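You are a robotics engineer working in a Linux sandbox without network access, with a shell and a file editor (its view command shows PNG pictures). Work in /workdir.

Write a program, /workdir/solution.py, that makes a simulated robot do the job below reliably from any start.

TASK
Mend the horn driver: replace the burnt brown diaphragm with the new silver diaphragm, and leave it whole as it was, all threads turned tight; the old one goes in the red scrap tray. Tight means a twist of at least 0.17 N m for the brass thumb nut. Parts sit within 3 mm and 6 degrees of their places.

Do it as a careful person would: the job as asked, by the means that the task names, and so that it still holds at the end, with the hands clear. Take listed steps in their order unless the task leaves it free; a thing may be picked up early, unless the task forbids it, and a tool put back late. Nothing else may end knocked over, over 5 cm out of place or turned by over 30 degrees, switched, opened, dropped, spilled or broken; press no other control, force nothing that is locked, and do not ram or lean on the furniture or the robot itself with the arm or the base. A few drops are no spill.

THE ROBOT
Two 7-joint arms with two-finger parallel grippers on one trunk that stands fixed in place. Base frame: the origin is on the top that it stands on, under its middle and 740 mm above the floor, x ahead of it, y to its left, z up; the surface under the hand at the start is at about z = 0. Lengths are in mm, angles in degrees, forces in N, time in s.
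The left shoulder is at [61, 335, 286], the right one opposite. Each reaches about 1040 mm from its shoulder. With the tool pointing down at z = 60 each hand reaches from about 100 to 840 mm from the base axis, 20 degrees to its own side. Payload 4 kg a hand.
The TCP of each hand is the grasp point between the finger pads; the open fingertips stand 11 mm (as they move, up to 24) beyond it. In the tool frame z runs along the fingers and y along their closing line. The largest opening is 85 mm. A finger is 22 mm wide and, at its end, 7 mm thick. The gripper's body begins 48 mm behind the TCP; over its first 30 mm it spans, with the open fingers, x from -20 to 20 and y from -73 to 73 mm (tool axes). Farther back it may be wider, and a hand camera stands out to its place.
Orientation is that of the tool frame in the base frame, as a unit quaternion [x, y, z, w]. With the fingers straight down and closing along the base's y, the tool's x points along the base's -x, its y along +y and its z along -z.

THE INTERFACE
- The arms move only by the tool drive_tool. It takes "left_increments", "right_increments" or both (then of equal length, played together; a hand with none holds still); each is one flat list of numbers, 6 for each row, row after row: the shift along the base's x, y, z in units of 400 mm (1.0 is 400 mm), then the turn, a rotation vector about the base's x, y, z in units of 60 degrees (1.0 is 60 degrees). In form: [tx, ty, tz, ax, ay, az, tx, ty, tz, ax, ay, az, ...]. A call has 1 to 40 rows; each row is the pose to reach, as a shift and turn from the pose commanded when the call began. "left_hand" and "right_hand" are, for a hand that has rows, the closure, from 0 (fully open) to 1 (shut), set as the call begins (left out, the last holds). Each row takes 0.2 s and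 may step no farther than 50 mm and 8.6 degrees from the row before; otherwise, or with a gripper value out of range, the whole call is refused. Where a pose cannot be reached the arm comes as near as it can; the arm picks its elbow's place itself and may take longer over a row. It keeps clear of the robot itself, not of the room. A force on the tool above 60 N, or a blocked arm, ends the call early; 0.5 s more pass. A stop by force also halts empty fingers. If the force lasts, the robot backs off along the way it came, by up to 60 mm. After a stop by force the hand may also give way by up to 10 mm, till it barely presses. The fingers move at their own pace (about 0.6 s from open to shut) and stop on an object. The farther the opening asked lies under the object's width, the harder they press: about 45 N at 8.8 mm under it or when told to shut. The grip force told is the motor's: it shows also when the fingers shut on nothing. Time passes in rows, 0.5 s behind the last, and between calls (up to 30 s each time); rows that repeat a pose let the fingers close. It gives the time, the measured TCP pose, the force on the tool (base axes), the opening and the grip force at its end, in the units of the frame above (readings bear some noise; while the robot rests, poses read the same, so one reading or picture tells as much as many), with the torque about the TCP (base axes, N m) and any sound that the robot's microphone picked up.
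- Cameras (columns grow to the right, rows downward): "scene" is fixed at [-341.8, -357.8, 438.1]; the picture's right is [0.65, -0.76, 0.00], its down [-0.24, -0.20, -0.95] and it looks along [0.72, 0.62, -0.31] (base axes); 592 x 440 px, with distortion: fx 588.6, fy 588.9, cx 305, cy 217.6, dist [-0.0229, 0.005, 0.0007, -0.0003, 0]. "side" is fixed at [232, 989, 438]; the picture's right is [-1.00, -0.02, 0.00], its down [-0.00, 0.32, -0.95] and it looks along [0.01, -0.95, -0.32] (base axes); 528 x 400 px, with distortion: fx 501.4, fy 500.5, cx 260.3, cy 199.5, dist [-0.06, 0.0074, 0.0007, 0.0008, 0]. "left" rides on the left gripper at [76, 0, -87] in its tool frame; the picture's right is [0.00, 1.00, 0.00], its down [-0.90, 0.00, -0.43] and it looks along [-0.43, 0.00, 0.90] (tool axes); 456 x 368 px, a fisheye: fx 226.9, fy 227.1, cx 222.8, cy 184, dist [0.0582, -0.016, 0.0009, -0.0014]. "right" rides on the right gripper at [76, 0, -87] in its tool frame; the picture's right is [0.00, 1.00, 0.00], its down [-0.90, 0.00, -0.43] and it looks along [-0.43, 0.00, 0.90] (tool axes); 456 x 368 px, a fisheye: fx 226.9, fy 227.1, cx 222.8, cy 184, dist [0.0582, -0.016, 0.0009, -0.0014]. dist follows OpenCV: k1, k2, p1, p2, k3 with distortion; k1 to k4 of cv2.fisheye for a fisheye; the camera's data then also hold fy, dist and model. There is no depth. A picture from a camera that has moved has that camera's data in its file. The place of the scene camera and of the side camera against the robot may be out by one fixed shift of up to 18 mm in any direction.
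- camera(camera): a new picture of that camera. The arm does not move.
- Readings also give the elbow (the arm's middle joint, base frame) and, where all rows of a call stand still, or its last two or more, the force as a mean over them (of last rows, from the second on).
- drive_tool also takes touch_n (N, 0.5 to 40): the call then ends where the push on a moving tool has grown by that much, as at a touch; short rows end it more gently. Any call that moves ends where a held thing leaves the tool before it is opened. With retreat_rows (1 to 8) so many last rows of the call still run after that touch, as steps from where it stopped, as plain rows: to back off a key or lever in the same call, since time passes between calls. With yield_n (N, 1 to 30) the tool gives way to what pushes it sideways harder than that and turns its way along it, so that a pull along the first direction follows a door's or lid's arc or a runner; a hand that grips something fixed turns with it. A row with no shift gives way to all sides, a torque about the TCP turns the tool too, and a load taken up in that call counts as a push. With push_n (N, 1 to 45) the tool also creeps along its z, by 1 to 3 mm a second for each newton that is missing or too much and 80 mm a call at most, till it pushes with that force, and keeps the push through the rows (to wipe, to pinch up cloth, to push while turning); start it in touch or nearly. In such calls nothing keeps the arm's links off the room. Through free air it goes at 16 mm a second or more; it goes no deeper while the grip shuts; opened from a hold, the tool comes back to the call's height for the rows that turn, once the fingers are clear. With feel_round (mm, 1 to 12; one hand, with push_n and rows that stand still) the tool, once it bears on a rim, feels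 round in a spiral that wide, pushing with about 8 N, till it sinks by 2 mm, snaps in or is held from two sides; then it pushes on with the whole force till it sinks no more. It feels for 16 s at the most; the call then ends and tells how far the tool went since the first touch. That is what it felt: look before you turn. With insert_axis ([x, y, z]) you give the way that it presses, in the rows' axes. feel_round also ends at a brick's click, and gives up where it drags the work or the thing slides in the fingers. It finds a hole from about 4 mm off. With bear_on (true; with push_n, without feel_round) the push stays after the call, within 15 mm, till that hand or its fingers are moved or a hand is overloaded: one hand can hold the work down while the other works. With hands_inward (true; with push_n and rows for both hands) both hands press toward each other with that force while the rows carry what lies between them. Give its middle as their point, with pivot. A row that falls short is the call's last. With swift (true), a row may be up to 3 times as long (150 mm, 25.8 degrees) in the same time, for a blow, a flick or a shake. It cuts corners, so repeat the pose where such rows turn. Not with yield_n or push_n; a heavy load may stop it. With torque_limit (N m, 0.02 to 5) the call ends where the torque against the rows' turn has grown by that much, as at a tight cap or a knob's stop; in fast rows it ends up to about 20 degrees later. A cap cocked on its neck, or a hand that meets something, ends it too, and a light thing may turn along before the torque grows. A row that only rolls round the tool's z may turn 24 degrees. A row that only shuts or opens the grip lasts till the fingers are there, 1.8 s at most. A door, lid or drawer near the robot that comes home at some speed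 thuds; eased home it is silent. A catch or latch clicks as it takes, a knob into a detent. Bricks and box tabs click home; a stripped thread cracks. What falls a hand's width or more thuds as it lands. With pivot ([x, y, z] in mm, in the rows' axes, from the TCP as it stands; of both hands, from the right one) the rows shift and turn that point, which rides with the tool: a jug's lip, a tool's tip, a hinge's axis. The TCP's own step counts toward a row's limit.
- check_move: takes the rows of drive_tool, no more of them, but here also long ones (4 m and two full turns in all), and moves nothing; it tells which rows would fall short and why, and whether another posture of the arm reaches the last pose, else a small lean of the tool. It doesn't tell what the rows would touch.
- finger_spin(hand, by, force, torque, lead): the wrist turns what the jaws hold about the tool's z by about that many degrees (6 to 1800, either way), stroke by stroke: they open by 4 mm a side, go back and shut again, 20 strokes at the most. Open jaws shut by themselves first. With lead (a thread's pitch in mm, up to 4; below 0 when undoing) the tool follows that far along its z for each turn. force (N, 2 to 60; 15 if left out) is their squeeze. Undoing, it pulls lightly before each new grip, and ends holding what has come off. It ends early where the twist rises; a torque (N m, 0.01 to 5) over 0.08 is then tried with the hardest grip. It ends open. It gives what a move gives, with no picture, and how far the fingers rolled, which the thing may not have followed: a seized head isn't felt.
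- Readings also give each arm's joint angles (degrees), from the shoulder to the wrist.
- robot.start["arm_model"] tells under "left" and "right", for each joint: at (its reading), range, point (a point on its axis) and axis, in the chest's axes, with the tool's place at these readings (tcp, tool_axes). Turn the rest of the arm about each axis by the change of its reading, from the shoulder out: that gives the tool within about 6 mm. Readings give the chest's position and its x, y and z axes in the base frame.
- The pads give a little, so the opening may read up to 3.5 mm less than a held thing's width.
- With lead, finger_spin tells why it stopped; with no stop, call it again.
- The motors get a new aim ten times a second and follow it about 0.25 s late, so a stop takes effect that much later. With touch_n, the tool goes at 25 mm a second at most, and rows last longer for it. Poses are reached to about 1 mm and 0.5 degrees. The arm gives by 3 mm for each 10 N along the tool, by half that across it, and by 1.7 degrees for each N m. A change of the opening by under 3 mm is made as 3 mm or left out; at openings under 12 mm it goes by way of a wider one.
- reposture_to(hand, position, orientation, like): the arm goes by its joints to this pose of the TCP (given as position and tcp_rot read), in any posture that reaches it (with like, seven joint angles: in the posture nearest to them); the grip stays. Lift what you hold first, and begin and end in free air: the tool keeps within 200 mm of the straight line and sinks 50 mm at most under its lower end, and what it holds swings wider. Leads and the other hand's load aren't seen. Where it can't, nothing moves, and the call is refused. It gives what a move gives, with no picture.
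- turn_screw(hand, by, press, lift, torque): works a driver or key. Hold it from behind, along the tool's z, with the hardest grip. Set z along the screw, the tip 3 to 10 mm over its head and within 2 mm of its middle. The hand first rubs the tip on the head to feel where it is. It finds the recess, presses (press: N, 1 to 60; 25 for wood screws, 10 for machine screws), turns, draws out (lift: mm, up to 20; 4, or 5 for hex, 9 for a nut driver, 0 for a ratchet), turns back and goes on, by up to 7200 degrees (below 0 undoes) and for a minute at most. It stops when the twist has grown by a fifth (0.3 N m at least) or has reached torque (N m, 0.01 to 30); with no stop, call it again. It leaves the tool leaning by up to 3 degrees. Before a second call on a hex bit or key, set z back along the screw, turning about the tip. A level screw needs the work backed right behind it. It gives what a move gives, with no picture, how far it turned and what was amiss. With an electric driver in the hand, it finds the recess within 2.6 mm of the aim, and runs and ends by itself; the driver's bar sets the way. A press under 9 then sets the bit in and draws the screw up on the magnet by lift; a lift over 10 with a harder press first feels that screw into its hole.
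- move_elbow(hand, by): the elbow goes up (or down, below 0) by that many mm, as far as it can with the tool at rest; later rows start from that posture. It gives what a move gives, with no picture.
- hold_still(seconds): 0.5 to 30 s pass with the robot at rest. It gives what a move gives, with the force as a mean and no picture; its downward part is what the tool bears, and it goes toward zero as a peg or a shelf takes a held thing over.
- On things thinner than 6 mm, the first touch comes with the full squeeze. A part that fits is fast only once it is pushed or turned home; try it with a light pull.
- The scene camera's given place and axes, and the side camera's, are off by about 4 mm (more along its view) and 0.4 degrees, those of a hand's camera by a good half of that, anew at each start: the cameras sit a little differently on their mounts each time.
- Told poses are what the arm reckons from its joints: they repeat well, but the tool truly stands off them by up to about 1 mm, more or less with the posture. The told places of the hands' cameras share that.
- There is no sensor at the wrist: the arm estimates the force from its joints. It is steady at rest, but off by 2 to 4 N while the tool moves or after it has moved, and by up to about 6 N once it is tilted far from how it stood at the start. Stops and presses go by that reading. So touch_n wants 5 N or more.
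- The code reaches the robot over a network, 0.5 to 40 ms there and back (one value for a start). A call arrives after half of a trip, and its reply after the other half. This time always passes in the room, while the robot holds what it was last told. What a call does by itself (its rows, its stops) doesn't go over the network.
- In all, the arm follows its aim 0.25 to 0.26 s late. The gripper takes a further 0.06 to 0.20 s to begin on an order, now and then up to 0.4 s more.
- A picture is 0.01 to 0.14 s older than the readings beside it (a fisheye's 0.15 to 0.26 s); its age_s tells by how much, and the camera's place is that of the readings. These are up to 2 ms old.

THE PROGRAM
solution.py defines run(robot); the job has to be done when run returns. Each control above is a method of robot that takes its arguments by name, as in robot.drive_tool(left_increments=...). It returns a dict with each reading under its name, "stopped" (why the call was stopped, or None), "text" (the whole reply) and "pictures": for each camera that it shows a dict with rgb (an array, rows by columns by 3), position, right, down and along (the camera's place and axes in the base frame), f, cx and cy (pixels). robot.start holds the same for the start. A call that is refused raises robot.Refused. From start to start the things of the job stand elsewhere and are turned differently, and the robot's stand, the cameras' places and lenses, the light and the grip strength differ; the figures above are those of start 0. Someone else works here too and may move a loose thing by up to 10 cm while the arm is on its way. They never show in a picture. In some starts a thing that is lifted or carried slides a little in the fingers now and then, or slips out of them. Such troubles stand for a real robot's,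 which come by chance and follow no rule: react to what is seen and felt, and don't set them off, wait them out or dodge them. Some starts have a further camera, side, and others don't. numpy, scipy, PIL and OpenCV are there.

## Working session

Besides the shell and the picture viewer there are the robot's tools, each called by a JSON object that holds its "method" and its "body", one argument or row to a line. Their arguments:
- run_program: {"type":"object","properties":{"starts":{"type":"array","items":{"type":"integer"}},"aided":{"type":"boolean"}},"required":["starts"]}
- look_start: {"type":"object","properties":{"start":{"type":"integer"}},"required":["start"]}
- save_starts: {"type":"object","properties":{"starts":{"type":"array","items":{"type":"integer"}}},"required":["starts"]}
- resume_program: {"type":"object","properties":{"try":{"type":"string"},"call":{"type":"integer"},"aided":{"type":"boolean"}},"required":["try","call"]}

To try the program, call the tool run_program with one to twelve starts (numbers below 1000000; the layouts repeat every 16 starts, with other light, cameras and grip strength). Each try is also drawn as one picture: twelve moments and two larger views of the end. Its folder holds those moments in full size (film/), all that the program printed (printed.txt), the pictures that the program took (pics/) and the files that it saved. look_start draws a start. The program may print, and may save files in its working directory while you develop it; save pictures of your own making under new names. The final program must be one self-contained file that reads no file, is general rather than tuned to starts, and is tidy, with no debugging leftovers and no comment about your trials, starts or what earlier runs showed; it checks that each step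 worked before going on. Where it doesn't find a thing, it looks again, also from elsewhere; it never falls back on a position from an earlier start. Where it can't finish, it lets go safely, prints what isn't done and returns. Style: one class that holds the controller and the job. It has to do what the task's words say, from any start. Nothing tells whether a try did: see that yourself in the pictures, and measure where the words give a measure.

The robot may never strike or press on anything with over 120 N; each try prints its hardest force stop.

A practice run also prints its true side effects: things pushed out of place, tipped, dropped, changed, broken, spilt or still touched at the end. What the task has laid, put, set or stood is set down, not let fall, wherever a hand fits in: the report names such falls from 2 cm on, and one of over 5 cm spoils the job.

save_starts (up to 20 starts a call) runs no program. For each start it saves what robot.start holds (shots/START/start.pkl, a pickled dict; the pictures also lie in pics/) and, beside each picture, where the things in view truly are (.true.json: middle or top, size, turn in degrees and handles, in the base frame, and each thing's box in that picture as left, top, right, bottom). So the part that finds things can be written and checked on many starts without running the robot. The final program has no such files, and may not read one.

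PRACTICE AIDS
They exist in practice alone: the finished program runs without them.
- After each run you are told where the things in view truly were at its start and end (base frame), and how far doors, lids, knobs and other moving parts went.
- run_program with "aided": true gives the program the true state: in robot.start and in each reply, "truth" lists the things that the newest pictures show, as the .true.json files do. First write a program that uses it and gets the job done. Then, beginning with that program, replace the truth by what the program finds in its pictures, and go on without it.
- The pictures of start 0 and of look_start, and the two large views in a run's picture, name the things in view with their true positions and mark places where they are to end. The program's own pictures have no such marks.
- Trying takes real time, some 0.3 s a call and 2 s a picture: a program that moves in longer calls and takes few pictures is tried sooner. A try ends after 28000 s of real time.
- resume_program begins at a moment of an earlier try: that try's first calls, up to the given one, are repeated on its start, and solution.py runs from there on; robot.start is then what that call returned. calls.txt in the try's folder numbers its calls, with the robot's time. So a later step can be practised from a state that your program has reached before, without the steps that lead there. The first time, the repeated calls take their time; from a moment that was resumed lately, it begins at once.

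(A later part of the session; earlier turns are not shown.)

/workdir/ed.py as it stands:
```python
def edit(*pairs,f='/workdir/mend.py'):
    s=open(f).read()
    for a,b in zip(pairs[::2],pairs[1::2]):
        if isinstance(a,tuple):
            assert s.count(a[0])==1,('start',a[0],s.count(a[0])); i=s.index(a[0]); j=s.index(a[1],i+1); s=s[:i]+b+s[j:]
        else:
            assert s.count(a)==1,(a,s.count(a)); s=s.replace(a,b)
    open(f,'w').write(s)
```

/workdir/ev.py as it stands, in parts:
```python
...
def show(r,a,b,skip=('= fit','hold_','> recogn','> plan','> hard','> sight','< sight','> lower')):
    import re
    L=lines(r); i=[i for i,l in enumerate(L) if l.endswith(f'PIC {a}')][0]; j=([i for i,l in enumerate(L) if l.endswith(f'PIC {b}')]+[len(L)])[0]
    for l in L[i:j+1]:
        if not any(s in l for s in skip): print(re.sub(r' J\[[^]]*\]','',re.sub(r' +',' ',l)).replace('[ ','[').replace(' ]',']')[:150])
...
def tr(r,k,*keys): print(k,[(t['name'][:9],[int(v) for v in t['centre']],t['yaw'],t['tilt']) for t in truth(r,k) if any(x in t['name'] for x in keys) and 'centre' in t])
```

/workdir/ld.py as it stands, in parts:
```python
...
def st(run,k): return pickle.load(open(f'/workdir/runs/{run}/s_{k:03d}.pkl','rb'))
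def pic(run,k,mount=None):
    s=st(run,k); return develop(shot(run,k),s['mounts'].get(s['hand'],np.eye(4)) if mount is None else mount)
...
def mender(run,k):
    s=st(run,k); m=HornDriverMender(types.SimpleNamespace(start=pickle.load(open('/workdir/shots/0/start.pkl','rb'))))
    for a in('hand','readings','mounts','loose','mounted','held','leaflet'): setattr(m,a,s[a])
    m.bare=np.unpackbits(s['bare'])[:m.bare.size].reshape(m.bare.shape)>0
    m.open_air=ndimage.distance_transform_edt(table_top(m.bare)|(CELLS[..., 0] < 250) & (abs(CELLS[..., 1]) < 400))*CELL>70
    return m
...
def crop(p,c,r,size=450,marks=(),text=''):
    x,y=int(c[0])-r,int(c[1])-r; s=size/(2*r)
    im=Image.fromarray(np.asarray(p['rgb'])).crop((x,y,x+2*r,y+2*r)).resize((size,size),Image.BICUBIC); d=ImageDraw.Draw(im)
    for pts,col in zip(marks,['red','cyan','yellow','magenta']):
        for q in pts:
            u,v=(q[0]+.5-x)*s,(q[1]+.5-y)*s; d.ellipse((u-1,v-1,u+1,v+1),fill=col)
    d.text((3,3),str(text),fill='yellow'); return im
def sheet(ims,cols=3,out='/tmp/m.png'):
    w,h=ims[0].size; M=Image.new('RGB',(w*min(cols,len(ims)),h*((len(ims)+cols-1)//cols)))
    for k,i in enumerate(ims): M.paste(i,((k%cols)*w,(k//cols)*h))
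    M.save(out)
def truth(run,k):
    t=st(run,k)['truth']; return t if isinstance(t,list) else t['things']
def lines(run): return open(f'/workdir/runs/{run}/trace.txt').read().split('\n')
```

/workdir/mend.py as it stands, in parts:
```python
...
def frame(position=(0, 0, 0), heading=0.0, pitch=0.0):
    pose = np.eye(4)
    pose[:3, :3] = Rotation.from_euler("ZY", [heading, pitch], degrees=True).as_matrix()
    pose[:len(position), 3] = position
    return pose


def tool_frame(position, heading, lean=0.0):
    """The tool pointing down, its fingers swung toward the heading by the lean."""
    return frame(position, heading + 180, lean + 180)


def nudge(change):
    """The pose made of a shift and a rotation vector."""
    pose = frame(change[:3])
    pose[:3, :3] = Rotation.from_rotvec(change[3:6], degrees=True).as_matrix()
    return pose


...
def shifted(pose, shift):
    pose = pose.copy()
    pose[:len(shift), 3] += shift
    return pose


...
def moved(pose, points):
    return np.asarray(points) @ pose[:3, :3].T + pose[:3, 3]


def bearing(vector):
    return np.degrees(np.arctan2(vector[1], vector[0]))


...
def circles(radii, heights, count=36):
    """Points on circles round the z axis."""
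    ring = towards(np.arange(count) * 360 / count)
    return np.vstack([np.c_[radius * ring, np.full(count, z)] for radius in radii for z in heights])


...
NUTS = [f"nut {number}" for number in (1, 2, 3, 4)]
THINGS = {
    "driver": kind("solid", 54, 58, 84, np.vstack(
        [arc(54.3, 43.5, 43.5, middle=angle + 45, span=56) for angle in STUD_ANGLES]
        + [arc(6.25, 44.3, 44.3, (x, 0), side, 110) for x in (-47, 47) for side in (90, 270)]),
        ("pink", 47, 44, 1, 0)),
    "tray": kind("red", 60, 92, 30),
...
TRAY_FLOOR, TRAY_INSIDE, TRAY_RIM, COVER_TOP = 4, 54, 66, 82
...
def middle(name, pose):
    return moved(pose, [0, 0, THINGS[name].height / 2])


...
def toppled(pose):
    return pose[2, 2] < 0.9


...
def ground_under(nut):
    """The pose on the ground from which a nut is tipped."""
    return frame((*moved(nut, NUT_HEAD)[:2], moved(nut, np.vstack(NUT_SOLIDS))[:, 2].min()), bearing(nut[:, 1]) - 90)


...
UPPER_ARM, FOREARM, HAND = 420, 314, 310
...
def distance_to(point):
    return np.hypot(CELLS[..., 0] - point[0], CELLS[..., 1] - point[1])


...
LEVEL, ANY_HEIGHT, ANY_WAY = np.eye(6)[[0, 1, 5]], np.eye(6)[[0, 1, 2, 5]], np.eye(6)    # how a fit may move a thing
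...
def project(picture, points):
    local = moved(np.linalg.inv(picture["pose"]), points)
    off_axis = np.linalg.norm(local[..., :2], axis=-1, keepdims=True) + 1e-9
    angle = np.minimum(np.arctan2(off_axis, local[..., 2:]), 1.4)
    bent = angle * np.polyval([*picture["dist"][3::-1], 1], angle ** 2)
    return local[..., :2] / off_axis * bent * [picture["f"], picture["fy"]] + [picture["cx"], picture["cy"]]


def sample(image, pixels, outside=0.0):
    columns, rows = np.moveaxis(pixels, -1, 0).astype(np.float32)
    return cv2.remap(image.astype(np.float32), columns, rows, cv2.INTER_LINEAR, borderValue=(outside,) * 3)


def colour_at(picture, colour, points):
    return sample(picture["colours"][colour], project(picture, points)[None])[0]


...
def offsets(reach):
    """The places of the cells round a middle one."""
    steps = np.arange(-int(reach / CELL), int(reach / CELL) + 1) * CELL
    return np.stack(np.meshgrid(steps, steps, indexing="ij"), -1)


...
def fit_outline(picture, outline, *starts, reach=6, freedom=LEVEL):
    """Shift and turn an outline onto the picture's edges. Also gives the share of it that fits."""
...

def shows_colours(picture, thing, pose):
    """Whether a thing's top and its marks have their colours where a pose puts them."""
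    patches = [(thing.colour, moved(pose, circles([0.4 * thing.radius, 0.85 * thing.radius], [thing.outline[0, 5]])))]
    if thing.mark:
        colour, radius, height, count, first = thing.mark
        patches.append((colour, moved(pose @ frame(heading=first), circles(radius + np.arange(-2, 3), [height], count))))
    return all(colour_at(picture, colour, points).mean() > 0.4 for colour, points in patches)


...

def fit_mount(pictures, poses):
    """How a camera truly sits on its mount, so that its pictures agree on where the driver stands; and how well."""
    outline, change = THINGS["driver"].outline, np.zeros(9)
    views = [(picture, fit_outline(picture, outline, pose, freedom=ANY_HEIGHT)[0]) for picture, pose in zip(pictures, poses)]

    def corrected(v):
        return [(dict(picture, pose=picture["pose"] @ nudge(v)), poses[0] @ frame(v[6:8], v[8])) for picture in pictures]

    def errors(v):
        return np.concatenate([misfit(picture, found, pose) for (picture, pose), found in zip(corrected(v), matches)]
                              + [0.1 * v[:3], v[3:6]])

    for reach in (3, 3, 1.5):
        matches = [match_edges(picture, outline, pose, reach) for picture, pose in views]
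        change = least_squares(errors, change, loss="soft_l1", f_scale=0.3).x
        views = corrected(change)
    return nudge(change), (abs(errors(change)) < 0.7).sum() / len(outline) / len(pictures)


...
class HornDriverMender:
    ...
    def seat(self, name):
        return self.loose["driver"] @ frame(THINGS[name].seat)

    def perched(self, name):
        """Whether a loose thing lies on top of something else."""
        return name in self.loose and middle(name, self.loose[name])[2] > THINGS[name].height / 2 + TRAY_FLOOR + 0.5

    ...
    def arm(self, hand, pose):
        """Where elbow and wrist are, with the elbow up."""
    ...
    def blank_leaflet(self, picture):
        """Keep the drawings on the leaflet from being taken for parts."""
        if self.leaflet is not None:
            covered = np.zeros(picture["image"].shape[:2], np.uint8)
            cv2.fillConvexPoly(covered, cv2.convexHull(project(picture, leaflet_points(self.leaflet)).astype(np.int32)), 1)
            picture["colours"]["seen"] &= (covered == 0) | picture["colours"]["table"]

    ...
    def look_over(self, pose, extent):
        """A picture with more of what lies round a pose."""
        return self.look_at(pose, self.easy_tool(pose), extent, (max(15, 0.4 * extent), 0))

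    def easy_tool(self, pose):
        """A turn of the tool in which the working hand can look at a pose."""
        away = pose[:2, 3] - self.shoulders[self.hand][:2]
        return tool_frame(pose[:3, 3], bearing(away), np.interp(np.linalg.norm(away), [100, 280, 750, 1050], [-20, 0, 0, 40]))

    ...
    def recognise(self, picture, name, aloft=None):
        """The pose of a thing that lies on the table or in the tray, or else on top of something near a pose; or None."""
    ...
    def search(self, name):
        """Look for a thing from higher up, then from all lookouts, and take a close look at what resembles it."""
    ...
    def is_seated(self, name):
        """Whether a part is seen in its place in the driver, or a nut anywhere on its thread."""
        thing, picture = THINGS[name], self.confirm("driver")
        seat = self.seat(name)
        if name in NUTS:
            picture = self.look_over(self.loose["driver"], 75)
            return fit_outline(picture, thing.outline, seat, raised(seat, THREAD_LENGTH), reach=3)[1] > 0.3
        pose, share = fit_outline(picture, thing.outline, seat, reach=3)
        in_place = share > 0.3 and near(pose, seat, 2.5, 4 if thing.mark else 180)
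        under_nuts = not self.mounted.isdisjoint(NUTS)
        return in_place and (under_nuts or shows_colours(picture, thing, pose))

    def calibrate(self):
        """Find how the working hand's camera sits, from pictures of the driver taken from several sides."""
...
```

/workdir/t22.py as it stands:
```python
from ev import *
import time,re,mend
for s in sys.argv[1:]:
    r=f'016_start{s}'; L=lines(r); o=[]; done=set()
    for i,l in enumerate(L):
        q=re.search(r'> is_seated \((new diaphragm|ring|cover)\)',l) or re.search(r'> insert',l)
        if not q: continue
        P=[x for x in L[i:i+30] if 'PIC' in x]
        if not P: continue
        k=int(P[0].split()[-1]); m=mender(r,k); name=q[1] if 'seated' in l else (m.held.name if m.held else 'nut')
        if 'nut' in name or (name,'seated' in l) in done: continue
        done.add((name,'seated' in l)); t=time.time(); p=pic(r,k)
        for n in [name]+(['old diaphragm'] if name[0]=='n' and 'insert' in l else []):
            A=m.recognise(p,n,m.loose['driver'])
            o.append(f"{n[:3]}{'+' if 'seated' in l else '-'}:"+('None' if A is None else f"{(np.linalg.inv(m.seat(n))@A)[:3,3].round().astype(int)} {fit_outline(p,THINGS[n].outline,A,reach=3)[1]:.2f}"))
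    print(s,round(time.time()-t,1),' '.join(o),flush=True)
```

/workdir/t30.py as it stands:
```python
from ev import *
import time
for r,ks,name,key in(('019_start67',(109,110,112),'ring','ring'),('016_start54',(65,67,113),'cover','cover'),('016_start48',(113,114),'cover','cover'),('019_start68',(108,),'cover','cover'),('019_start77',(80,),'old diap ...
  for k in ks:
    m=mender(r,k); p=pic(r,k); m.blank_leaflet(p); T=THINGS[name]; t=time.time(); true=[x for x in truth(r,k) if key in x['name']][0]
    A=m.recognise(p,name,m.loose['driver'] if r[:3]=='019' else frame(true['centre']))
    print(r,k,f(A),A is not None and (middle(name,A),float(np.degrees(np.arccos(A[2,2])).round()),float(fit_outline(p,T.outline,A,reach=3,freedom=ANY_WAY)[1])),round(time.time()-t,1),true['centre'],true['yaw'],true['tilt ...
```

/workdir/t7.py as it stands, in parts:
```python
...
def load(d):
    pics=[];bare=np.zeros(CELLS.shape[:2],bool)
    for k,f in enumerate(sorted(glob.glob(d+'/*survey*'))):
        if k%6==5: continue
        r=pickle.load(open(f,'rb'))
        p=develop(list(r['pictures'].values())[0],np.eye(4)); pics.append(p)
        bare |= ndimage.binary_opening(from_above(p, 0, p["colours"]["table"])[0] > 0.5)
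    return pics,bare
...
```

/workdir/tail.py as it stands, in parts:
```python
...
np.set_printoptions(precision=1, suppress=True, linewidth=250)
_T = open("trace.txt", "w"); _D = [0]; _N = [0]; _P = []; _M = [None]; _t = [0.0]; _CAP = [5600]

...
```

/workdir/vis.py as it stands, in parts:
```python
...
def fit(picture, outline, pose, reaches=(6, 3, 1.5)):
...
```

```bash
cd /workdir && cat > t42.py <<'E'
from ev import *
import glob,os,re,time,mend
KEY={'ring':'clamp','cover':'cover','old diaphragm':'burnt','new diaphragm':'new'}
if not os.path.exists('askew_set.pkl'):
    C=[]
    for r in sorted(os.path.basename(x) for b in ('019','021') for x in glob.glob(f'runs/{b}_start*') if os.path.isdir(x)):
        L=lines(r); seen={}
        for i,l in enumerate(L):
            q=re.match(r'> recognise \(pic, (ring|cover|old diaphragm|new diaphragm)\)',l) or re.search(r'> recognise \(pic, (ring|cover|old diaphragm|new diaphragm), <',l)
            if not q: continue
            k=int([x for x in L[max(i-40,0):i] if 'PIC' in x][-1].split()[-1]); t=[t for t in truth(r,k) if KEY[q[1]] in t['name'] and 'centre' in t]
            if not t: continue
            t=t[0]; key=(q[1],tuple(int(v)//4 for v in t['centre'])); seen[key]=seen.get(key,0)+1
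            if seen[key]<=3 and t['centre'][2]>14 and t['tilt']<60: C.append((r,k,q[1],t['centre'],t['yaw'],t['tilt']))
    pickle.dump(C,open('askew_set.pkl','wb'))
C=pickle.load(open('askew_set.pkl','rb')); part=int(sys.argv[1]); t0=time.time(); n=0
for r,k,name,c,yaw,tilt in C[part::2]:
    m=mender(r,k); p=pic(r,k); m.blank_leaflet(p); A=m.recognise(p,name,m.loose['driver']); n+=1
    e=None if A is None else np.linalg.norm(middle(name,A)-c)
    if e is None or e>7.5: print(r,k,name,[int(v) for v in c],tilt,None if A is None else middle(name,A).round(),flush=True)
print(n,'cases',round((time.time()-t0)/n,1),'s each')
E
timeout 280 python t42.py 0 > /tmp/a.txt 2>&1; timeout 280 python t42.py 1 >> /tmp/a.txt 2>&1; cat /tmp/a.txt
```

```text
019_start78 82 old diaphragm [623, -180, 15] 16 None
021_start82 87 old diaphragm [492, -73, 55] 0 None
021_start91 140 new diaphragm [517, 68, 33] 24 None
021_start91 148 new diaphragm [517, 68, 33] 24 None
17 cases 6.0 s each
019_start67 110 ring [330, 65, 45] 38 None
019_start67 161 ring [330, 65, 45] 38 None
019_start79 107 ring [602, -83, 32] 44 [596. -86.  19.]
021_start80 98 old diaphragm [203, 122, 55] 0 [197. 117.  21.]
021_start82 116 old diaphragm [492, -73, 55] 0 [488. -60.   9.]
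021_start91 143 new diaphragm [517, 68, 33] 24 None
16 cases 6.5 s each
```

```bash
cd /workdir && cat > e.py <<'E'
from ed import edit
edit(('def shows_colours(','def fit_mount('),'''def mark_points(thing):
    """The colour of a thing's marks, and points on them. The middle of its top stands in where it has none."""
    colour, radius, height, count, first = thing.mark or (thing.colour, 0, thing.height, 1, 0)
    return colour, moved(frame(heading=first), circles(radius + np.arange(-2, 3), [height], count))


def shows_colours(picture, thing, pose, least=0.4):
    """Whether a thing's top and its marks have their colours where a pose puts them."""
    top = circles([0.4 * thing.radius, 0.85 * thing.radius], [thing.outline[0, 5]])
    return all(colour_at(picture, colour, moved(pose, points)).mean() > least
               for colour, points in ((thing.colour, top), mark_points(thing)))


def guess_askew(picture, thing, guide):
    """The likeliest tilts and heights of a flat part about in line with a guiding point, each with its best turn."""
    edges = np.minimum(cv2.morphologyEx(picture["image"], cv2.MORPH_GRADIENT, np.ones((3, 3))).sum(2), 60)
    edges *= ndimage.binary_dilation(picture["colours"][thing.colour], iterations=3)
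    colour, marks = mark_points(thing)
    turns = [frame((0, 0, -thing.height / 2), turn) for turn in range(0, 360 // thing.mark[3] if thing.mark else 1, 6)]
    eye, places = picture["pose"][:3, 3], guide + np.pad(offsets(18).reshape(-1, 2), [(0, 0), (0, 1)])
    slides = project(picture, places) - project(picture, guide)

    def mean_at(image, points, poses):
        pixels = project(picture, [moved(pose, points) for pose in poses]) + slides[:, None, None]
        return sample(image, pixels.reshape(-1, len(points), 2)).mean(1).reshape(len(slides), -1)

    guesses = []
    for tilt, height in product(circles([0, 14, 28, 42], [0], 10)[9:], range(10, 95, 7)):
        centres = eye + (places - eye) * (height - eye[2]) / (guide - eye)[2]
        poses = [nudge((*centres.mean(0), *tilt)) @ turn for turn in turns]
        scores = mean_at(edges, thing.outline[:, [0, 1, 5]], poses) * (1 + mean_at(picture["colours"][colour], marks, poses))
        slide, turn = np.unravel_index(scores.argmax(), scores.shape)
        guesses.append((scores.max(), shifted(poses[turn], centres[slide] - centres.mean(0))))
    return [pose for _, pose in sorted(guesses, key=lambda guess: guess[0])[-80:]]


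def find_askew(picture, thing, guide):
    """The pose of a flat part that lies on top of something, about in line with a guiding point; or None."""
    fits = [fit_outline(picture, thing.outline, start, reach=3, freedom=ANY_WAY) for start in guess_askew(picture, thing, guide)]
    fits = [(share, pose) for pose, share in fits if share > 0.5 and shows_colours(picture, thing, pose)]
    return max(fits, key=lambda fit: fit[0])[1] if fits else None


''','shows_colours(picture, thing, pose))\n\n    def calib','shows_colours(picture, thing, pose, 0.7))\n\n    def calib')
E
python e.py && (timeout 400 python t42.py 0 > /tmp/a.txt 2>&1 & timeout 400 python t42.py 1 > /tmp/b.txt 2>&1; wait; cat /tmp/a.txt /tmp/b.txt)
```

```text
019_start78 82 old diaphragm [623, -180, 15] 16 None
021_start91 140 new diaphragm [517, 68, 33] 24 [567.   3.  94.]
021_start91 148 new diaphragm [517, 68, 33] 24 [587. -14.  95.]
17 cases 9.2 s each
019_start67 110 ring [330, 65, 45] 38 None
019_start67 161 ring [330, 65, 45] 38 None
16 cases 9.8 s each
```

```bash
cd /workdir && cat > e.py <<'E'
from ed import edit
edit('range(10, 95, 7)):','range(10, thing.seat[2] + 32, 7)):',
'''    fits = [(share, pose) for pose, share in fits if share > 0.5 and shows_colours(picture, thing, pose)]
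''','''    fits = [(share, pose) for pose, share in fits
            if share > 0.5 and pose[2, 3] < thing.seat[2] + 28 and shows_colours(picture, thing, pose)]
''',
'''    def recognise(self, picture, name, aloft=None):
        """The pose of a thing that lies on the table or in the tray, or else on top of something near a pose; or None."""
''','''    def recognise(self, picture, name, aloft=None, reach=30):
        """The pose of a thing on the table or in the tray, or else on top of something within reach of a pose; or None."""
''',
'''            reach, level = (THINGS["cover"].radius, COVER_TOP) if name in NUTS else (100, 30)
            allowed = distance_to(aloft[:, 3]) < reach
''','''            allowed, level = distance_to(aloft[:, 3]) < reach, COVER_TOP if name in NUTS else 30
''',
'''            askew = self.recognise(self.look_over(self.loose["driver"], 75), name, aloft=self.loose["driver"])
''','''            driver = self.loose["driver"]
            askew = self.recognise(self.look_over(driver, 75), name, aloft=driver, reach=30 if name in NUTS else 100)
''')
E
python e.py && sed -i "s/A=m.recognise(p,name,m.loose\['driver'\])/A=m.recognise(p,name,*((m.loose[name],) if m.perched(name) else (m.loose['driver'],100)))/" t42.py && sed -i "s/m.recognise(p,n,m.loose\['driver'\])/m.recognise(p,n,m.loose['driver'],100)/" t22.py && (timeout 560 sh -c 'python t42.py 0; python t22.py 49 51 52 53' > /tmp/a.txt 2>&1 & timeout 560 sh -c 'python t42.py 1; python t22.py 55 56 57 59' > /tmp/b.txt 2>&1; wait; cat /tmp/a.txt /tmp/b.txt)
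```

```text
019_start78 82 old diaphragm [623, -180, 15] 16 None
021_start91 140 new diaphragm [517, 68, 33] 24 [548.  24.  26.]
17 cases 8.0 s each
49 8.4 new-:None old-:None new+:[ 1 -1  0] 0.96 rin-:None rin+:[ 0 -1  0] 0.88 cov-:None cov+:[0 0 0] 0.97
51 8.2 new-:None old-:None new+:[ 0 -1 -2] 0.93 rin-:None rin+:[-1  1 -1] 0.82 cov-:None cov+:[0 1 0] 0.96
52 8.6 new-:[ 16 -19  21] 0.54 old-:None new+:[-1 -1  0] 0.85 rin-:None rin+:[-1  0 -1] 0.88 cov-:None cov+:[0 0 0] 0.94
53 8.4 new-:[ 14 -13  21] 0.47 old-:None new+:[-1  0 -1] 0.92 rin-:None rin+:[ 0  1 -1] 0.86 cov-:None cov+:[0 0 0] 0.88
019_start67 110 ring [330, 65, 45] 38 None
019_start67 161 ring [330, 65, 45] 38 None
16 cases 8.5 s each
55 8.2 new-:[ 18 -18  11] 0.49 old-:None new+:[ 0 -1  1] 0.81 rin-:None rin+:[-1  0 -1] 0.85 cov-:None cov+:[ 0 -1  0] 0.85
56 8.4 new+:None new-:None old-:None rin-:None rin+:[ 0  1 -1] 0.89 cov-:None cov+:[ 0  0 -1] 0.96
57 8.3 new-:[27 -8 -9] 0.42 old-:None new+:[0 0 0] 0.84 rin-:None rin+:[ 1  0 -1] 0.86 cov-:None cov+:[1 0 0] 0.97
59 8.8 new-:[ 21 -15  -6] 0.49 old-:None new+:[0 0 1] 0.89 rin-:None rin+:[ 0  0 -1] 0.86 cov-:None cov+:[0 1 0] 0.88
```

```bash
cd /workdir && cat > t43.py <<'E'
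from ev import *
import mend,re
fo=mend.fit_outline; F=[]
def spy(*a,**k):
    x=fo(*a,**k); F.append(x); return x
mend.fit_outline=spy
def sh(A): return None if A is None else round(float([x[1] for x in F if x[0] is A][0]),2)
if sys.argv[1]=='0':
  for r,k,name,c,yaw,tilt in pickle.load(open('askew_set.pkl','rb')):
    m=mender(r,k); p=pic(r,k); m.blank_leaflet(p); A=m.recognise(p,name,*((m.loose[name],) if m.perched(name) else (m.loose['driver'],100)))
    print(r[-2:],k,name[:3],tilt,sh(A),None if A is None else int(np.linalg.norm(middle(name,A)-c)),end=' | ',flush=True)
else:
  for r in [f'016_start{s}' for s in (48,49,51,52,53,54,55,56,57,59,61,62)]+[f'021_start{s}' for s in (80,81,82,83,86,87,88,89,91,92,93,94)]:
    L=lines(r); done=set()
    for i,l in enumerate(L):
        if '> insert' not in l: continue
        k=int([x for x in L[i:i+60] if 'PIC' in x][0].split()[-1]); m=mender(r,k); name=m.held.name if m.held else ''
        if name!='new diaphragm' or name in done: continue
        done.add(name); print(r[-2:],sh(m.recognise(pic(r,k),name,m.loose['driver'],100)),end=' | ',flush=True)
print()
E
(timeout 560 python t43.py 0 > /tmp/a.txt 2>&1 & timeout 560 python t43.py 1 > /tmp/b.txt 2>&1; wait; cat /tmp/a.txt /tmp/b.txt)
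```

```text
67 77 rin 0 0.86 3 | 67 110 rin 38 None None | 67 135 rin 38 0.78 2 | 67 161 rin 38 None None | 78 82 old 16 None None | 79 107 rin 44 0.76 3 | 80 69 rin 27 0.79 2 | 80 70 rin 27 0.86 2 | 80 71 rin 27 0.85 2 | 80 98 old 0 0.89 1 | 80 99 old 0 0.92 2 | 80 100 old 0 0.97 2 | 82 87 old 0 0.95 3 | 82 116 old 0 0.93 2 | 82 144 old 0 0.96 4 | 83 72 cov 0 0.93 0 | 83 73 cov 0 0.89 0 | 83 74 cov 0 0.89 0 | 86 69 rin 29 0.79 2 | 86 70 rin 29 0.88 2 | 86 71 rin 29 0.85 2 | 86 115 rin 37 0.86 2 | 86 116 rin 37 0.91 3 | 86 117 rin 37 0.92 3 | 87 77 rin 28 0.84 2 | 87 78 rin 28 0.88 3 | 87 79 rin 28 0.93 3 | 91 82 old 5 0.97 2 | 91 83 old 5 0.92 1 | 91 84 old 5 0.95 1 | 91 140 new 24 0.55 54 | 91 143 new 24 0.97 1 | 91 148 new 24 0.92 1 | 
48 0.59 | 49 None | 51 None | 52 0.51 | 53 0.57 | 54 None | 55 0.57 | 56 None | 57 0.53 | 59 0.54 | 61 0.54 | 62 0.51 | 80 0.51 | 81 None | 82 None | 83 0.54 | 86 0.53 | 87 None | 88 0.54 | 89 None | 91 0.58 | 92 0.51 | 93 None | 94 None | 
```

```bash
cd /workdir && cat > e.py <<'E'
from ed import edit
edit('if share > 0.5 and pose[2, 3] < thing.seat[2] + 28','if share > 0.67 and pose[2, 3] < thing.seat[2] + 28')
E
python e.py; sed -i "s/else frame(true\['centre'\]))/else frame(true['centre']),100)/" t30.py; timeout 300 python t30.py | cut -c1-200; cat > t39.py <<'E'
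from ev import *
r='021_start86'
show(r,115,121,skip=('= fit','hold_','> recogn','> plan','> hard','> sight','< sight','move_','< recogn'))
for j in (115,118,121,125,130,136): tr(r,j,'pad','ring','magnet')
ims=[]
for j in (115,117,136):
    p=pic(r,j); ims.append(crop(p,project(p,middle('ring',st(r,116)['loose']['ring'])),100,450,[],j))
sheet(ims)
E
timeout 100 python t39.py
```

```text
019_start67 109 None False 6.3 [330.0, 65.0, 45.0] -93.0 38
019_start67 110 None False 7.0 [330.0, 65.0, 45.0] -93.0 38
019_start67 112 <330.6 68.3 37.4 h2.6> (array([331.66,  62.98,  44.54]), 37.0, 0.79375) 6.0 [330.0, 65.0, 45.0] -93.0 38
016_start54 65 <393.0 137.9 12.5 h53.0> (array([394.38, 139.71,  20.21]), 16.0, 0.6875) 9.0 [395.0, 140.0, 19.0] 143.0 16
016_start54 67 <393.0 138.6 12.3 h53.1> (array([394.46, 140.47,  19.97]), 17.0, 0.675) 8.3 [395.0, 140.0, 19.0] 143.0 16
016_start54 113 <394.4 138.4 13.9 h52.8> (array([395.76, 140.25,  21.57]), 17.0, 0.775) 5.9 [395.0, 140.0, 19.0] 143.0 16
016_start48 113 <305.2 112.2 14.1 h83.5> (array([308.07, 111.92,  21.59]), 21.0, 0.79375) 6.5 [308.0, 113.0, 22.0] -96.0 21
016_start48 114 <305.5 112.3 14.1 h83.6> (array([308.4 , 111.97,  21.56]), 21.0, 0.80625) 5.6 [308.0, 113.0, 22.0] -96.0 21
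019_start68 108 None False 8.3 [346.0, 128.0, 8.0] -88.0 180
019_start77 80 None False 9.5 [526.0, 137.0, 72.0] 64.0 90
#729 PIC 115
 #730 1926s drive <211.7 -20.1 138.1 h64.7 t0.2> F[-1.1 1.9 -0.8] Tz0.04 w53.2 g0.0 
 #732 PIC 116
> reach_for (ring, fn)
 < plan {hand=right grasp=<0.0 0.0 21.7 h90.0 t0.0> goal=<442.5 -332.5 0.0 h-90.0 t0.0> direct=True}
 #733 1938s drive <210.9 -20.4 138.0 h64.3 t0.0> F[-0.8 1.8 -0.9] Tz0.11 w53.2 g0.1 
 #735 PIC 117
 #736 1948s drive <240.7 41.0 111.8 h105.2 t0.2> F[-2.5 0.4 -1.] Tz0.01 w53.2 g0.0 
 #738 1950s drive <243.5 48.2 112.1 h110.1 t0.4> F[-2.1 -0.4 -1.4] Tz0.22 w53.2 g0.0 
 #739 1951s drive <243.5 48.2 112.0 h110.1 t0.4> F[-2.1 -0.5 -1.4] Tz0.22 w69.9 g0.0 {'right_hand': 0.17647058823529416}
 > lower (<243.7 47.8 38.2 h110.0 t0.0>)
 #740 1956s drive <244.1 47.8 68.4 h110.1 t0.4> F[-2.3 0.9 -0.5] Tz0.17 w69.9 g0.1 {'touch_n': 7}
 #741 1959s drive <243.7 48.6 60.2 h109.8 t0.6> F[-2.2 0.1 1.6] Tz0.02 w69.9 g0.1 {'touch_n': 7} STOP stopped in row 8 (right hand): the force on the 
 #742 1960s drive <246.7 49.6 59.0 h110.0 t1.2> F[-2.5 0.3 1.2] Tz0.15 w70.3 g0.5 {'touch_n': 10} STOP stopped in row 5 (right hand): the force on the
 < lower 20.80
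 #743 1962s drive <246.7 49.9 88.8 h110.0 t1.1> F[-1.2 0.5 -1.2] Tz0.15 w69.9 g0.1 
! reach_for the fingers met something at the ring
> is_seated (ring)
 #744 1965s drive <216.7 39.6 140.2 h71.6 t0.0> F[-1.3 1. -0.5] Tz0.08 w69.9 g0.0 
 #745 1966s drive <213.7 38.9 146.0 h67.4 t0.1> F[-1.5 1.2 -1.] Tz0.21 w69.9 g0.1 
 #747 PIC 118
< is_seated False
#748 1969s drive <225.0 66.2 161.1 h67.4 t0.1> F[-1.3 2. -1.8] Tz0.08 w69.9 g0.1 
#750 PIC 119
 #751 1978s drive <211.7 -20.1 137.0 h64.5 t0.4> F[-2.8 2.2 -0.2] Tz0.28 w69.9 g0.1 
 #753 PIC 120
> reach_for (ring, fn)
 < plan {hand=left grasp=<-0.0 -0.0 21.7 h-90.0 t0.0> goal=<232.5 -145.0 0.0 h30.0 t0.0> direct=True}
 > rest ()
 #754 1993s drive <449.8 -44.5 410.0 h35.9 t21.4> F[-2.5 0.4 -1.2] Tz-0.17 w69.9 g0.0 
 #755 1996s drive <544.9 -104.4 531.5 h25.5 t30.0> F[-1.3 -0.1 0.7] Tz-0.29 w69.9 g0.0 
 #757 1999s repos <378.0 -273.8 632.6 h10.1 t30.1> F[-2.1 1. -1.3] Tz-0.31 w69.9 g0.0 {'like': [10, -10, 0, 60, 0, 100, 0]}
 #758 2004s drive <228.3 120.1 195.0 h-51.1 t3.7> F[-0.4 1.1 -1.1] Tz0.12 w65.7 g0.1 
 #759 2006s drive <201.5 111.6 138.2 h-56.2 t0.2> F[-0.1 0.1 -0.8] Tz0.31 w65.7 g0.1 
 #762 PIC 121
115 [('horn driv', [243, 109, 41], 136.0, 0), ('blue clam', [244, 50, 44], 20.0, 37)]
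118 [('horn driv', [243, 109, 41], 136.0, 0), ('blue clam', [244, 50, 44], 20.0, 37)]
121 [('horn driv', [243, 109, 41], 136.0, 0), ('blue clam', [244, 50, 44], 20.0, 37)]
125 [('horn driv', [243, 109, 41], 136.0, 0), ('blue clam', [244, 50, 44], 20.0, 37)]
130 [('horn driv', [243, 109, 41], 136.0, 0), ('blue clam', [244, 50, 44], 20.0, 37)]
136 [('horn driv', [243, 109, 41], 136.0, 0), ('blue clam', [244, 50, 44], 20.0, 37)]
```

View /tmp/m.png

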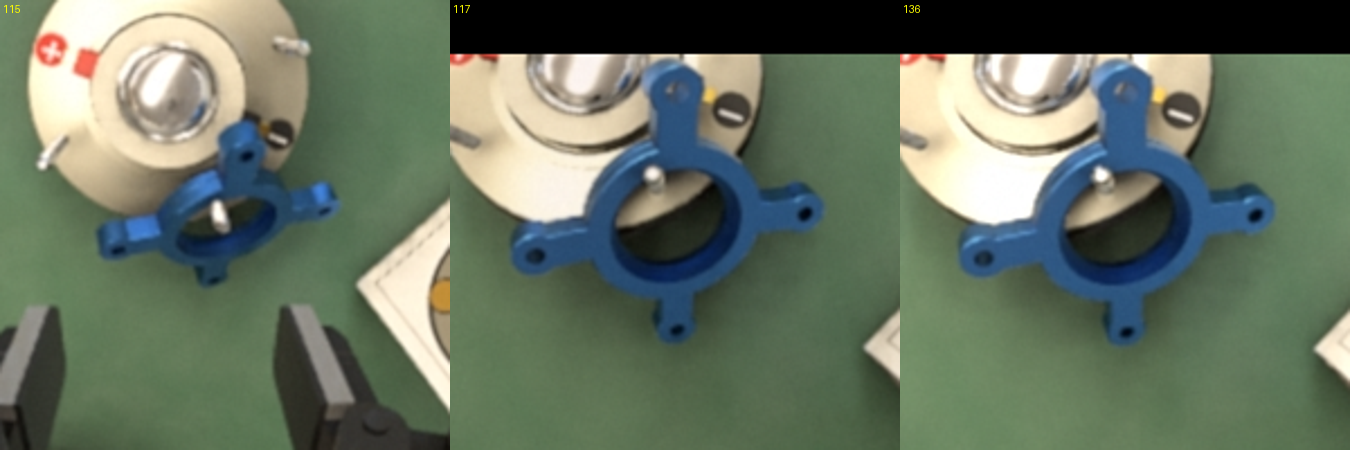

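```bash
cd /workdir && cat > e.py <<'E'
from ed import edit
edit('if share > 0.67 and pose[2, 3] < thing.seat[2] + 28','if share > 0.63 and pose[2, 3] < thing.seat[2] + 28')
E
python e.py; cat > lint.py <<'E'
import ast,re,builtins
s=open('/workdir/mend.py').read(); t=ast.parse(s)
for n in ast.walk(t):
    if isinstance(n,ast.FunctionDef):
        if len(re.findall(r'\b'+n.name+r'\b',s))<2: print('unused fn',n.name)
        st={x.id for x in ast.walk(n) if isinstance(x,ast.Name) and isinstance(x.ctx,ast.Store)}|{a.arg for a in n.args.args}; ld={x.id for x in ast.walk(n) if isinstance(x,ast.Name) and isinstance(x.ctx,ast.Load)}
        u=st-ld-{'_','self'}
        if u and n.name!='kind': print('unused local',n.name,u)
for n in t.body:
    if isinstance(n,ast.Assign):
        for x in ast.walk(n):
            if isinstance(x,ast.Name) and isinstance(x.ctx,ast.Store) and len(re.findall(r'\b'+x.id+r'\b',s))<2: print('unused',x.id)
D={x.id for x in ast.walk(t) if isinstance(x,ast.Name) and isinstance(x.ctx,ast.Store)}|{x.arg for x in ast.walk(t) if isinstance(x,ast.arg)}|{x.name for x in ast.walk(t) if isinstance(x,(ast.FunctionDef,ast.ClassDef))}|{(a.asname or a.name) for x in ast.walk(t) if isinstance(x,(ast.Import,ast.ImportFrom)) for a in x.names}
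print('undefined',{x.id for x in ast.walk(t) if isinstance(x,ast.Name)}-D-set(dir(builtins)))
print('long',[(i+1,len(l)) for i,l in enumerate(s.split('\n')) if len(l)>125])
E
python lint.py
```

```text
unused fn __init__
unused local strain {'elbow'}
unused TWIST_GIVE
undefined {'hitch'}
long [(277, 133), (432, 129), (1096, 126), (1155, 127), (1294, 127)]
```

```bash
cd /workdir && cat > e.py <<'E'
from ed import edit
edit('''TWIST_GIVE = 1.7                        # degrees for each N m
''','',
'''        elbow, wrist = self.arm(hand, pose)
        stretch =''','''        wrist = moved(pose, [0, 0, -HAND])
        stretch =''',
'''    by_blue = ndimage.binary_propagation(yellow & ndimage.binary_dilation(ndimage.binary_opening(bluish), iterations=3), mask=yellow)
''','''    by_blue = ndimage.binary_dilation(ndimage.binary_opening(bluish), iterations=3)
''',
'ndimage.binary_fill_holes(bluish | by_blue)','ndimage.binary_fill_holes(bluish | ndimage.binary_propagation(yellow & by_blue, mask=yellow))',
'''    fits = [fit_outline(picture, thing.outline, start, reach=3, freedom=ANY_WAY) for start in guess_askew(picture, thing, guide)]
''','''    fits = [fit_outline(picture, thing.outline, start, reach=3, freedom=ANY_WAY)
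            for start in guess_askew(picture, thing, guide)]
''',
'''        return tool_frame(pose[:3, 3], bearing(away), np.interp(np.linalg.norm(away), [100, 280, 750, 1050], [-20, 0, 0, 40]))
''','''        lean = np.interp(np.linalg.norm(away), [100, 280, 750, 1050], [-20, 0, 0, 40])
        return tool_frame(pose[:3, 3], bearing(away), lean)
''',
'''            ground = frame(pose[:3, 3], bearing((ground_under(expected) if toppled(expected) else self.easy_tool(pose))[:, 0]))
''','''            facing = ground_under(expected) if toppled(expected) else self.easy_tool(pose)
            ground = frame(pose[:3, 3], bearing(facing[:, 0]))
''',
'''            self.readings = self.robot.drive_tool(**{f"{self.hand}_increments": np.round(rows, 6).ravel().tolist()}, **options)
''','''            options[f"{self.hand}_increments"] = np.round(rows, 6).ravel().tolist()
            self.readings = self.robot.drive_tool(**options)
''')
E
python e.py; python lint.py; cat > t44.py <<'E'
from ev import *
import re
# is_seated on the saved pictures, with the robot's moves stubbed out
for r in [f'021_start{s}' for s in (80,81,83,87,88,89,91,92,93,94)]+['019_start74','019_start76','019_start65','016_start48','016_start55']:
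    L=lines(r); o=[]
    for i in [i for i,l in enumerate(L) if '> is_seated' in l and '(nut' not in l]:
        n=re.search(r'\(([a-z ]*)',L[i]).group(1)
        j=[j for j in range(i,min(i+400,len(L))) if '< is_seated' in L[j]]
        if not j: continue
        k=int([x for x in L[i:j[0]] if 'PIC' in x][-1].split()[-1]); m=mender(r,k); p=pic(r,k); m.loose['driver']=m.recognise(p,'driver'); m.confirm=lambda n:p
        a,b='True' in L[j[0]],bool(m.is_seated(n)); o.append('.' if a==b else f' {k}:{n}:{a}->{b} ')
    print(r,''.join(o))
E
timeout 500 python t44.py; cat mend.py tail.py | sed 's/_CAP = \[5600\]/_CAP = [560]/' > solution.py
```

```text
unused fn __init__
undefined {'hitch'}
long []
021_start80 ..........
021_start81 .....
021_start83 ...........
021_start87 ..........
021_start88 ......
021_start89 .... 187:cover:False->True  212:cover:False->True .
021_start91 ............
021_start92 .... 170:cover:False->True  195:cover:False->True  220:cover:False->True 
021_start93 ........
021_start94 .....
019_start74 .........
019_start76 .........
019_start65 ........
016_start48 ....
016_start55 .....
```

{"method": "run_program", "body": {
  "starts": [84],
  "aided": true
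}}

```text
start 84: the program ran to its end; ended at 561 s after 189 calls; force stops 0; side effects: none; picture: runs/022_start84/film.png
truly, at the start (base frame, mm): horn driver magnet middle [250.0, 131.0, 41.0], turned -112.0 degrees; new silver diaphragm middle [231.0, 337.0, 8.0], turned 179.0 degrees; blue clamp ring middle [250.0, 131.0, 61.0], turned -112.0 degrees; black back cover middle [250.0, 131.0, 74.0], turned -112.0 degrees; brass thumb nut middle [268.0, 88.0, 83.0], turned -112.0 degrees; brass thumb nut middle [292.0, 149.0, 83.0], turned -112.0 degrees; brass thumb nut middle [232.0, 173.0, 83.0], turned -112.0 degrees; brass thumb nut middle [208.0, 113.0, 83.0], turned -112.0 degrees; burnt brown diaphragm middle [250.0, 131.0, 51.0], turned -112.0 degrees; red scrap tray top [347.0, -150.0, 4.0], turned -87.0 degrees; leaflet middle [505.0, 196.0, 133.0], turned -98.0 degrees; red scrap tray middle [347.0, -150.0, 15.0], turned -87.0 degrees; horn flare middle [718.0, -319.0, 49.0], turned -87.0 degrees
truly, at the end (base frame, mm): horn driver magnet middle [250.0, 131.0, 41.0], turned -112.0 degrees; new silver diaphragm middle [231.0, 337.0, 8.0], turned 179.0 degrees; blue clamp ring middle [250.0, 131.0, 61.0], turned -112.0 degrees; black back cover middle [250.0, 131.0, 74.0], turned -112.0 degrees; brass thumb nut middle [330.0, 272.0, 13.0], turned 82.0 degrees; brass thumb nut middle [292.0, 149.0, 83.0], turned -112.0 degrees; brass thumb nut middle [232.0, 173.0, 85.0], turned -91.0 degrees; brass thumb nut middle [208.0, 113.0, 83.0], turned -112.0 degrees; burnt brown diaphragm middle [250.0, 131.0, 51.0], turned -112.0 degrees; red scrap tray top [347.0, -150.0, 4.0], turned -87.0 degrees; leaflet middle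 [505.0, 196.0, 133.0], turned -98.0 degrees; red scrap tray middle [347.0, -150.0, 15.0], turned -87.0 degrees
CRASH "solution.py", line 1297, in drive
    self.readings = self.robot.drive_tool(**options)
                    ~~~~~~~~~~~~~~~~~~~~~^^^^^^^^^^^
  File "solution.py", line 1429, in call
    if _t[0] > _CAP[0]: raise TimeoutError("cap")
                        ^^^^^^^^^^^^^^^^^^^^^^^^^
TimeoutError: cap

190 calls 33 pics 561s sim 632s real
```

```bash
cd /workdir && cp mend.py solution.py && cp mend.py mend_023.py && tail -4 solution.py && grep -n "truth\|open(\|pickle" solution.py
```

```text
def run(robot):
    HornDriverMender(robot).run()
```

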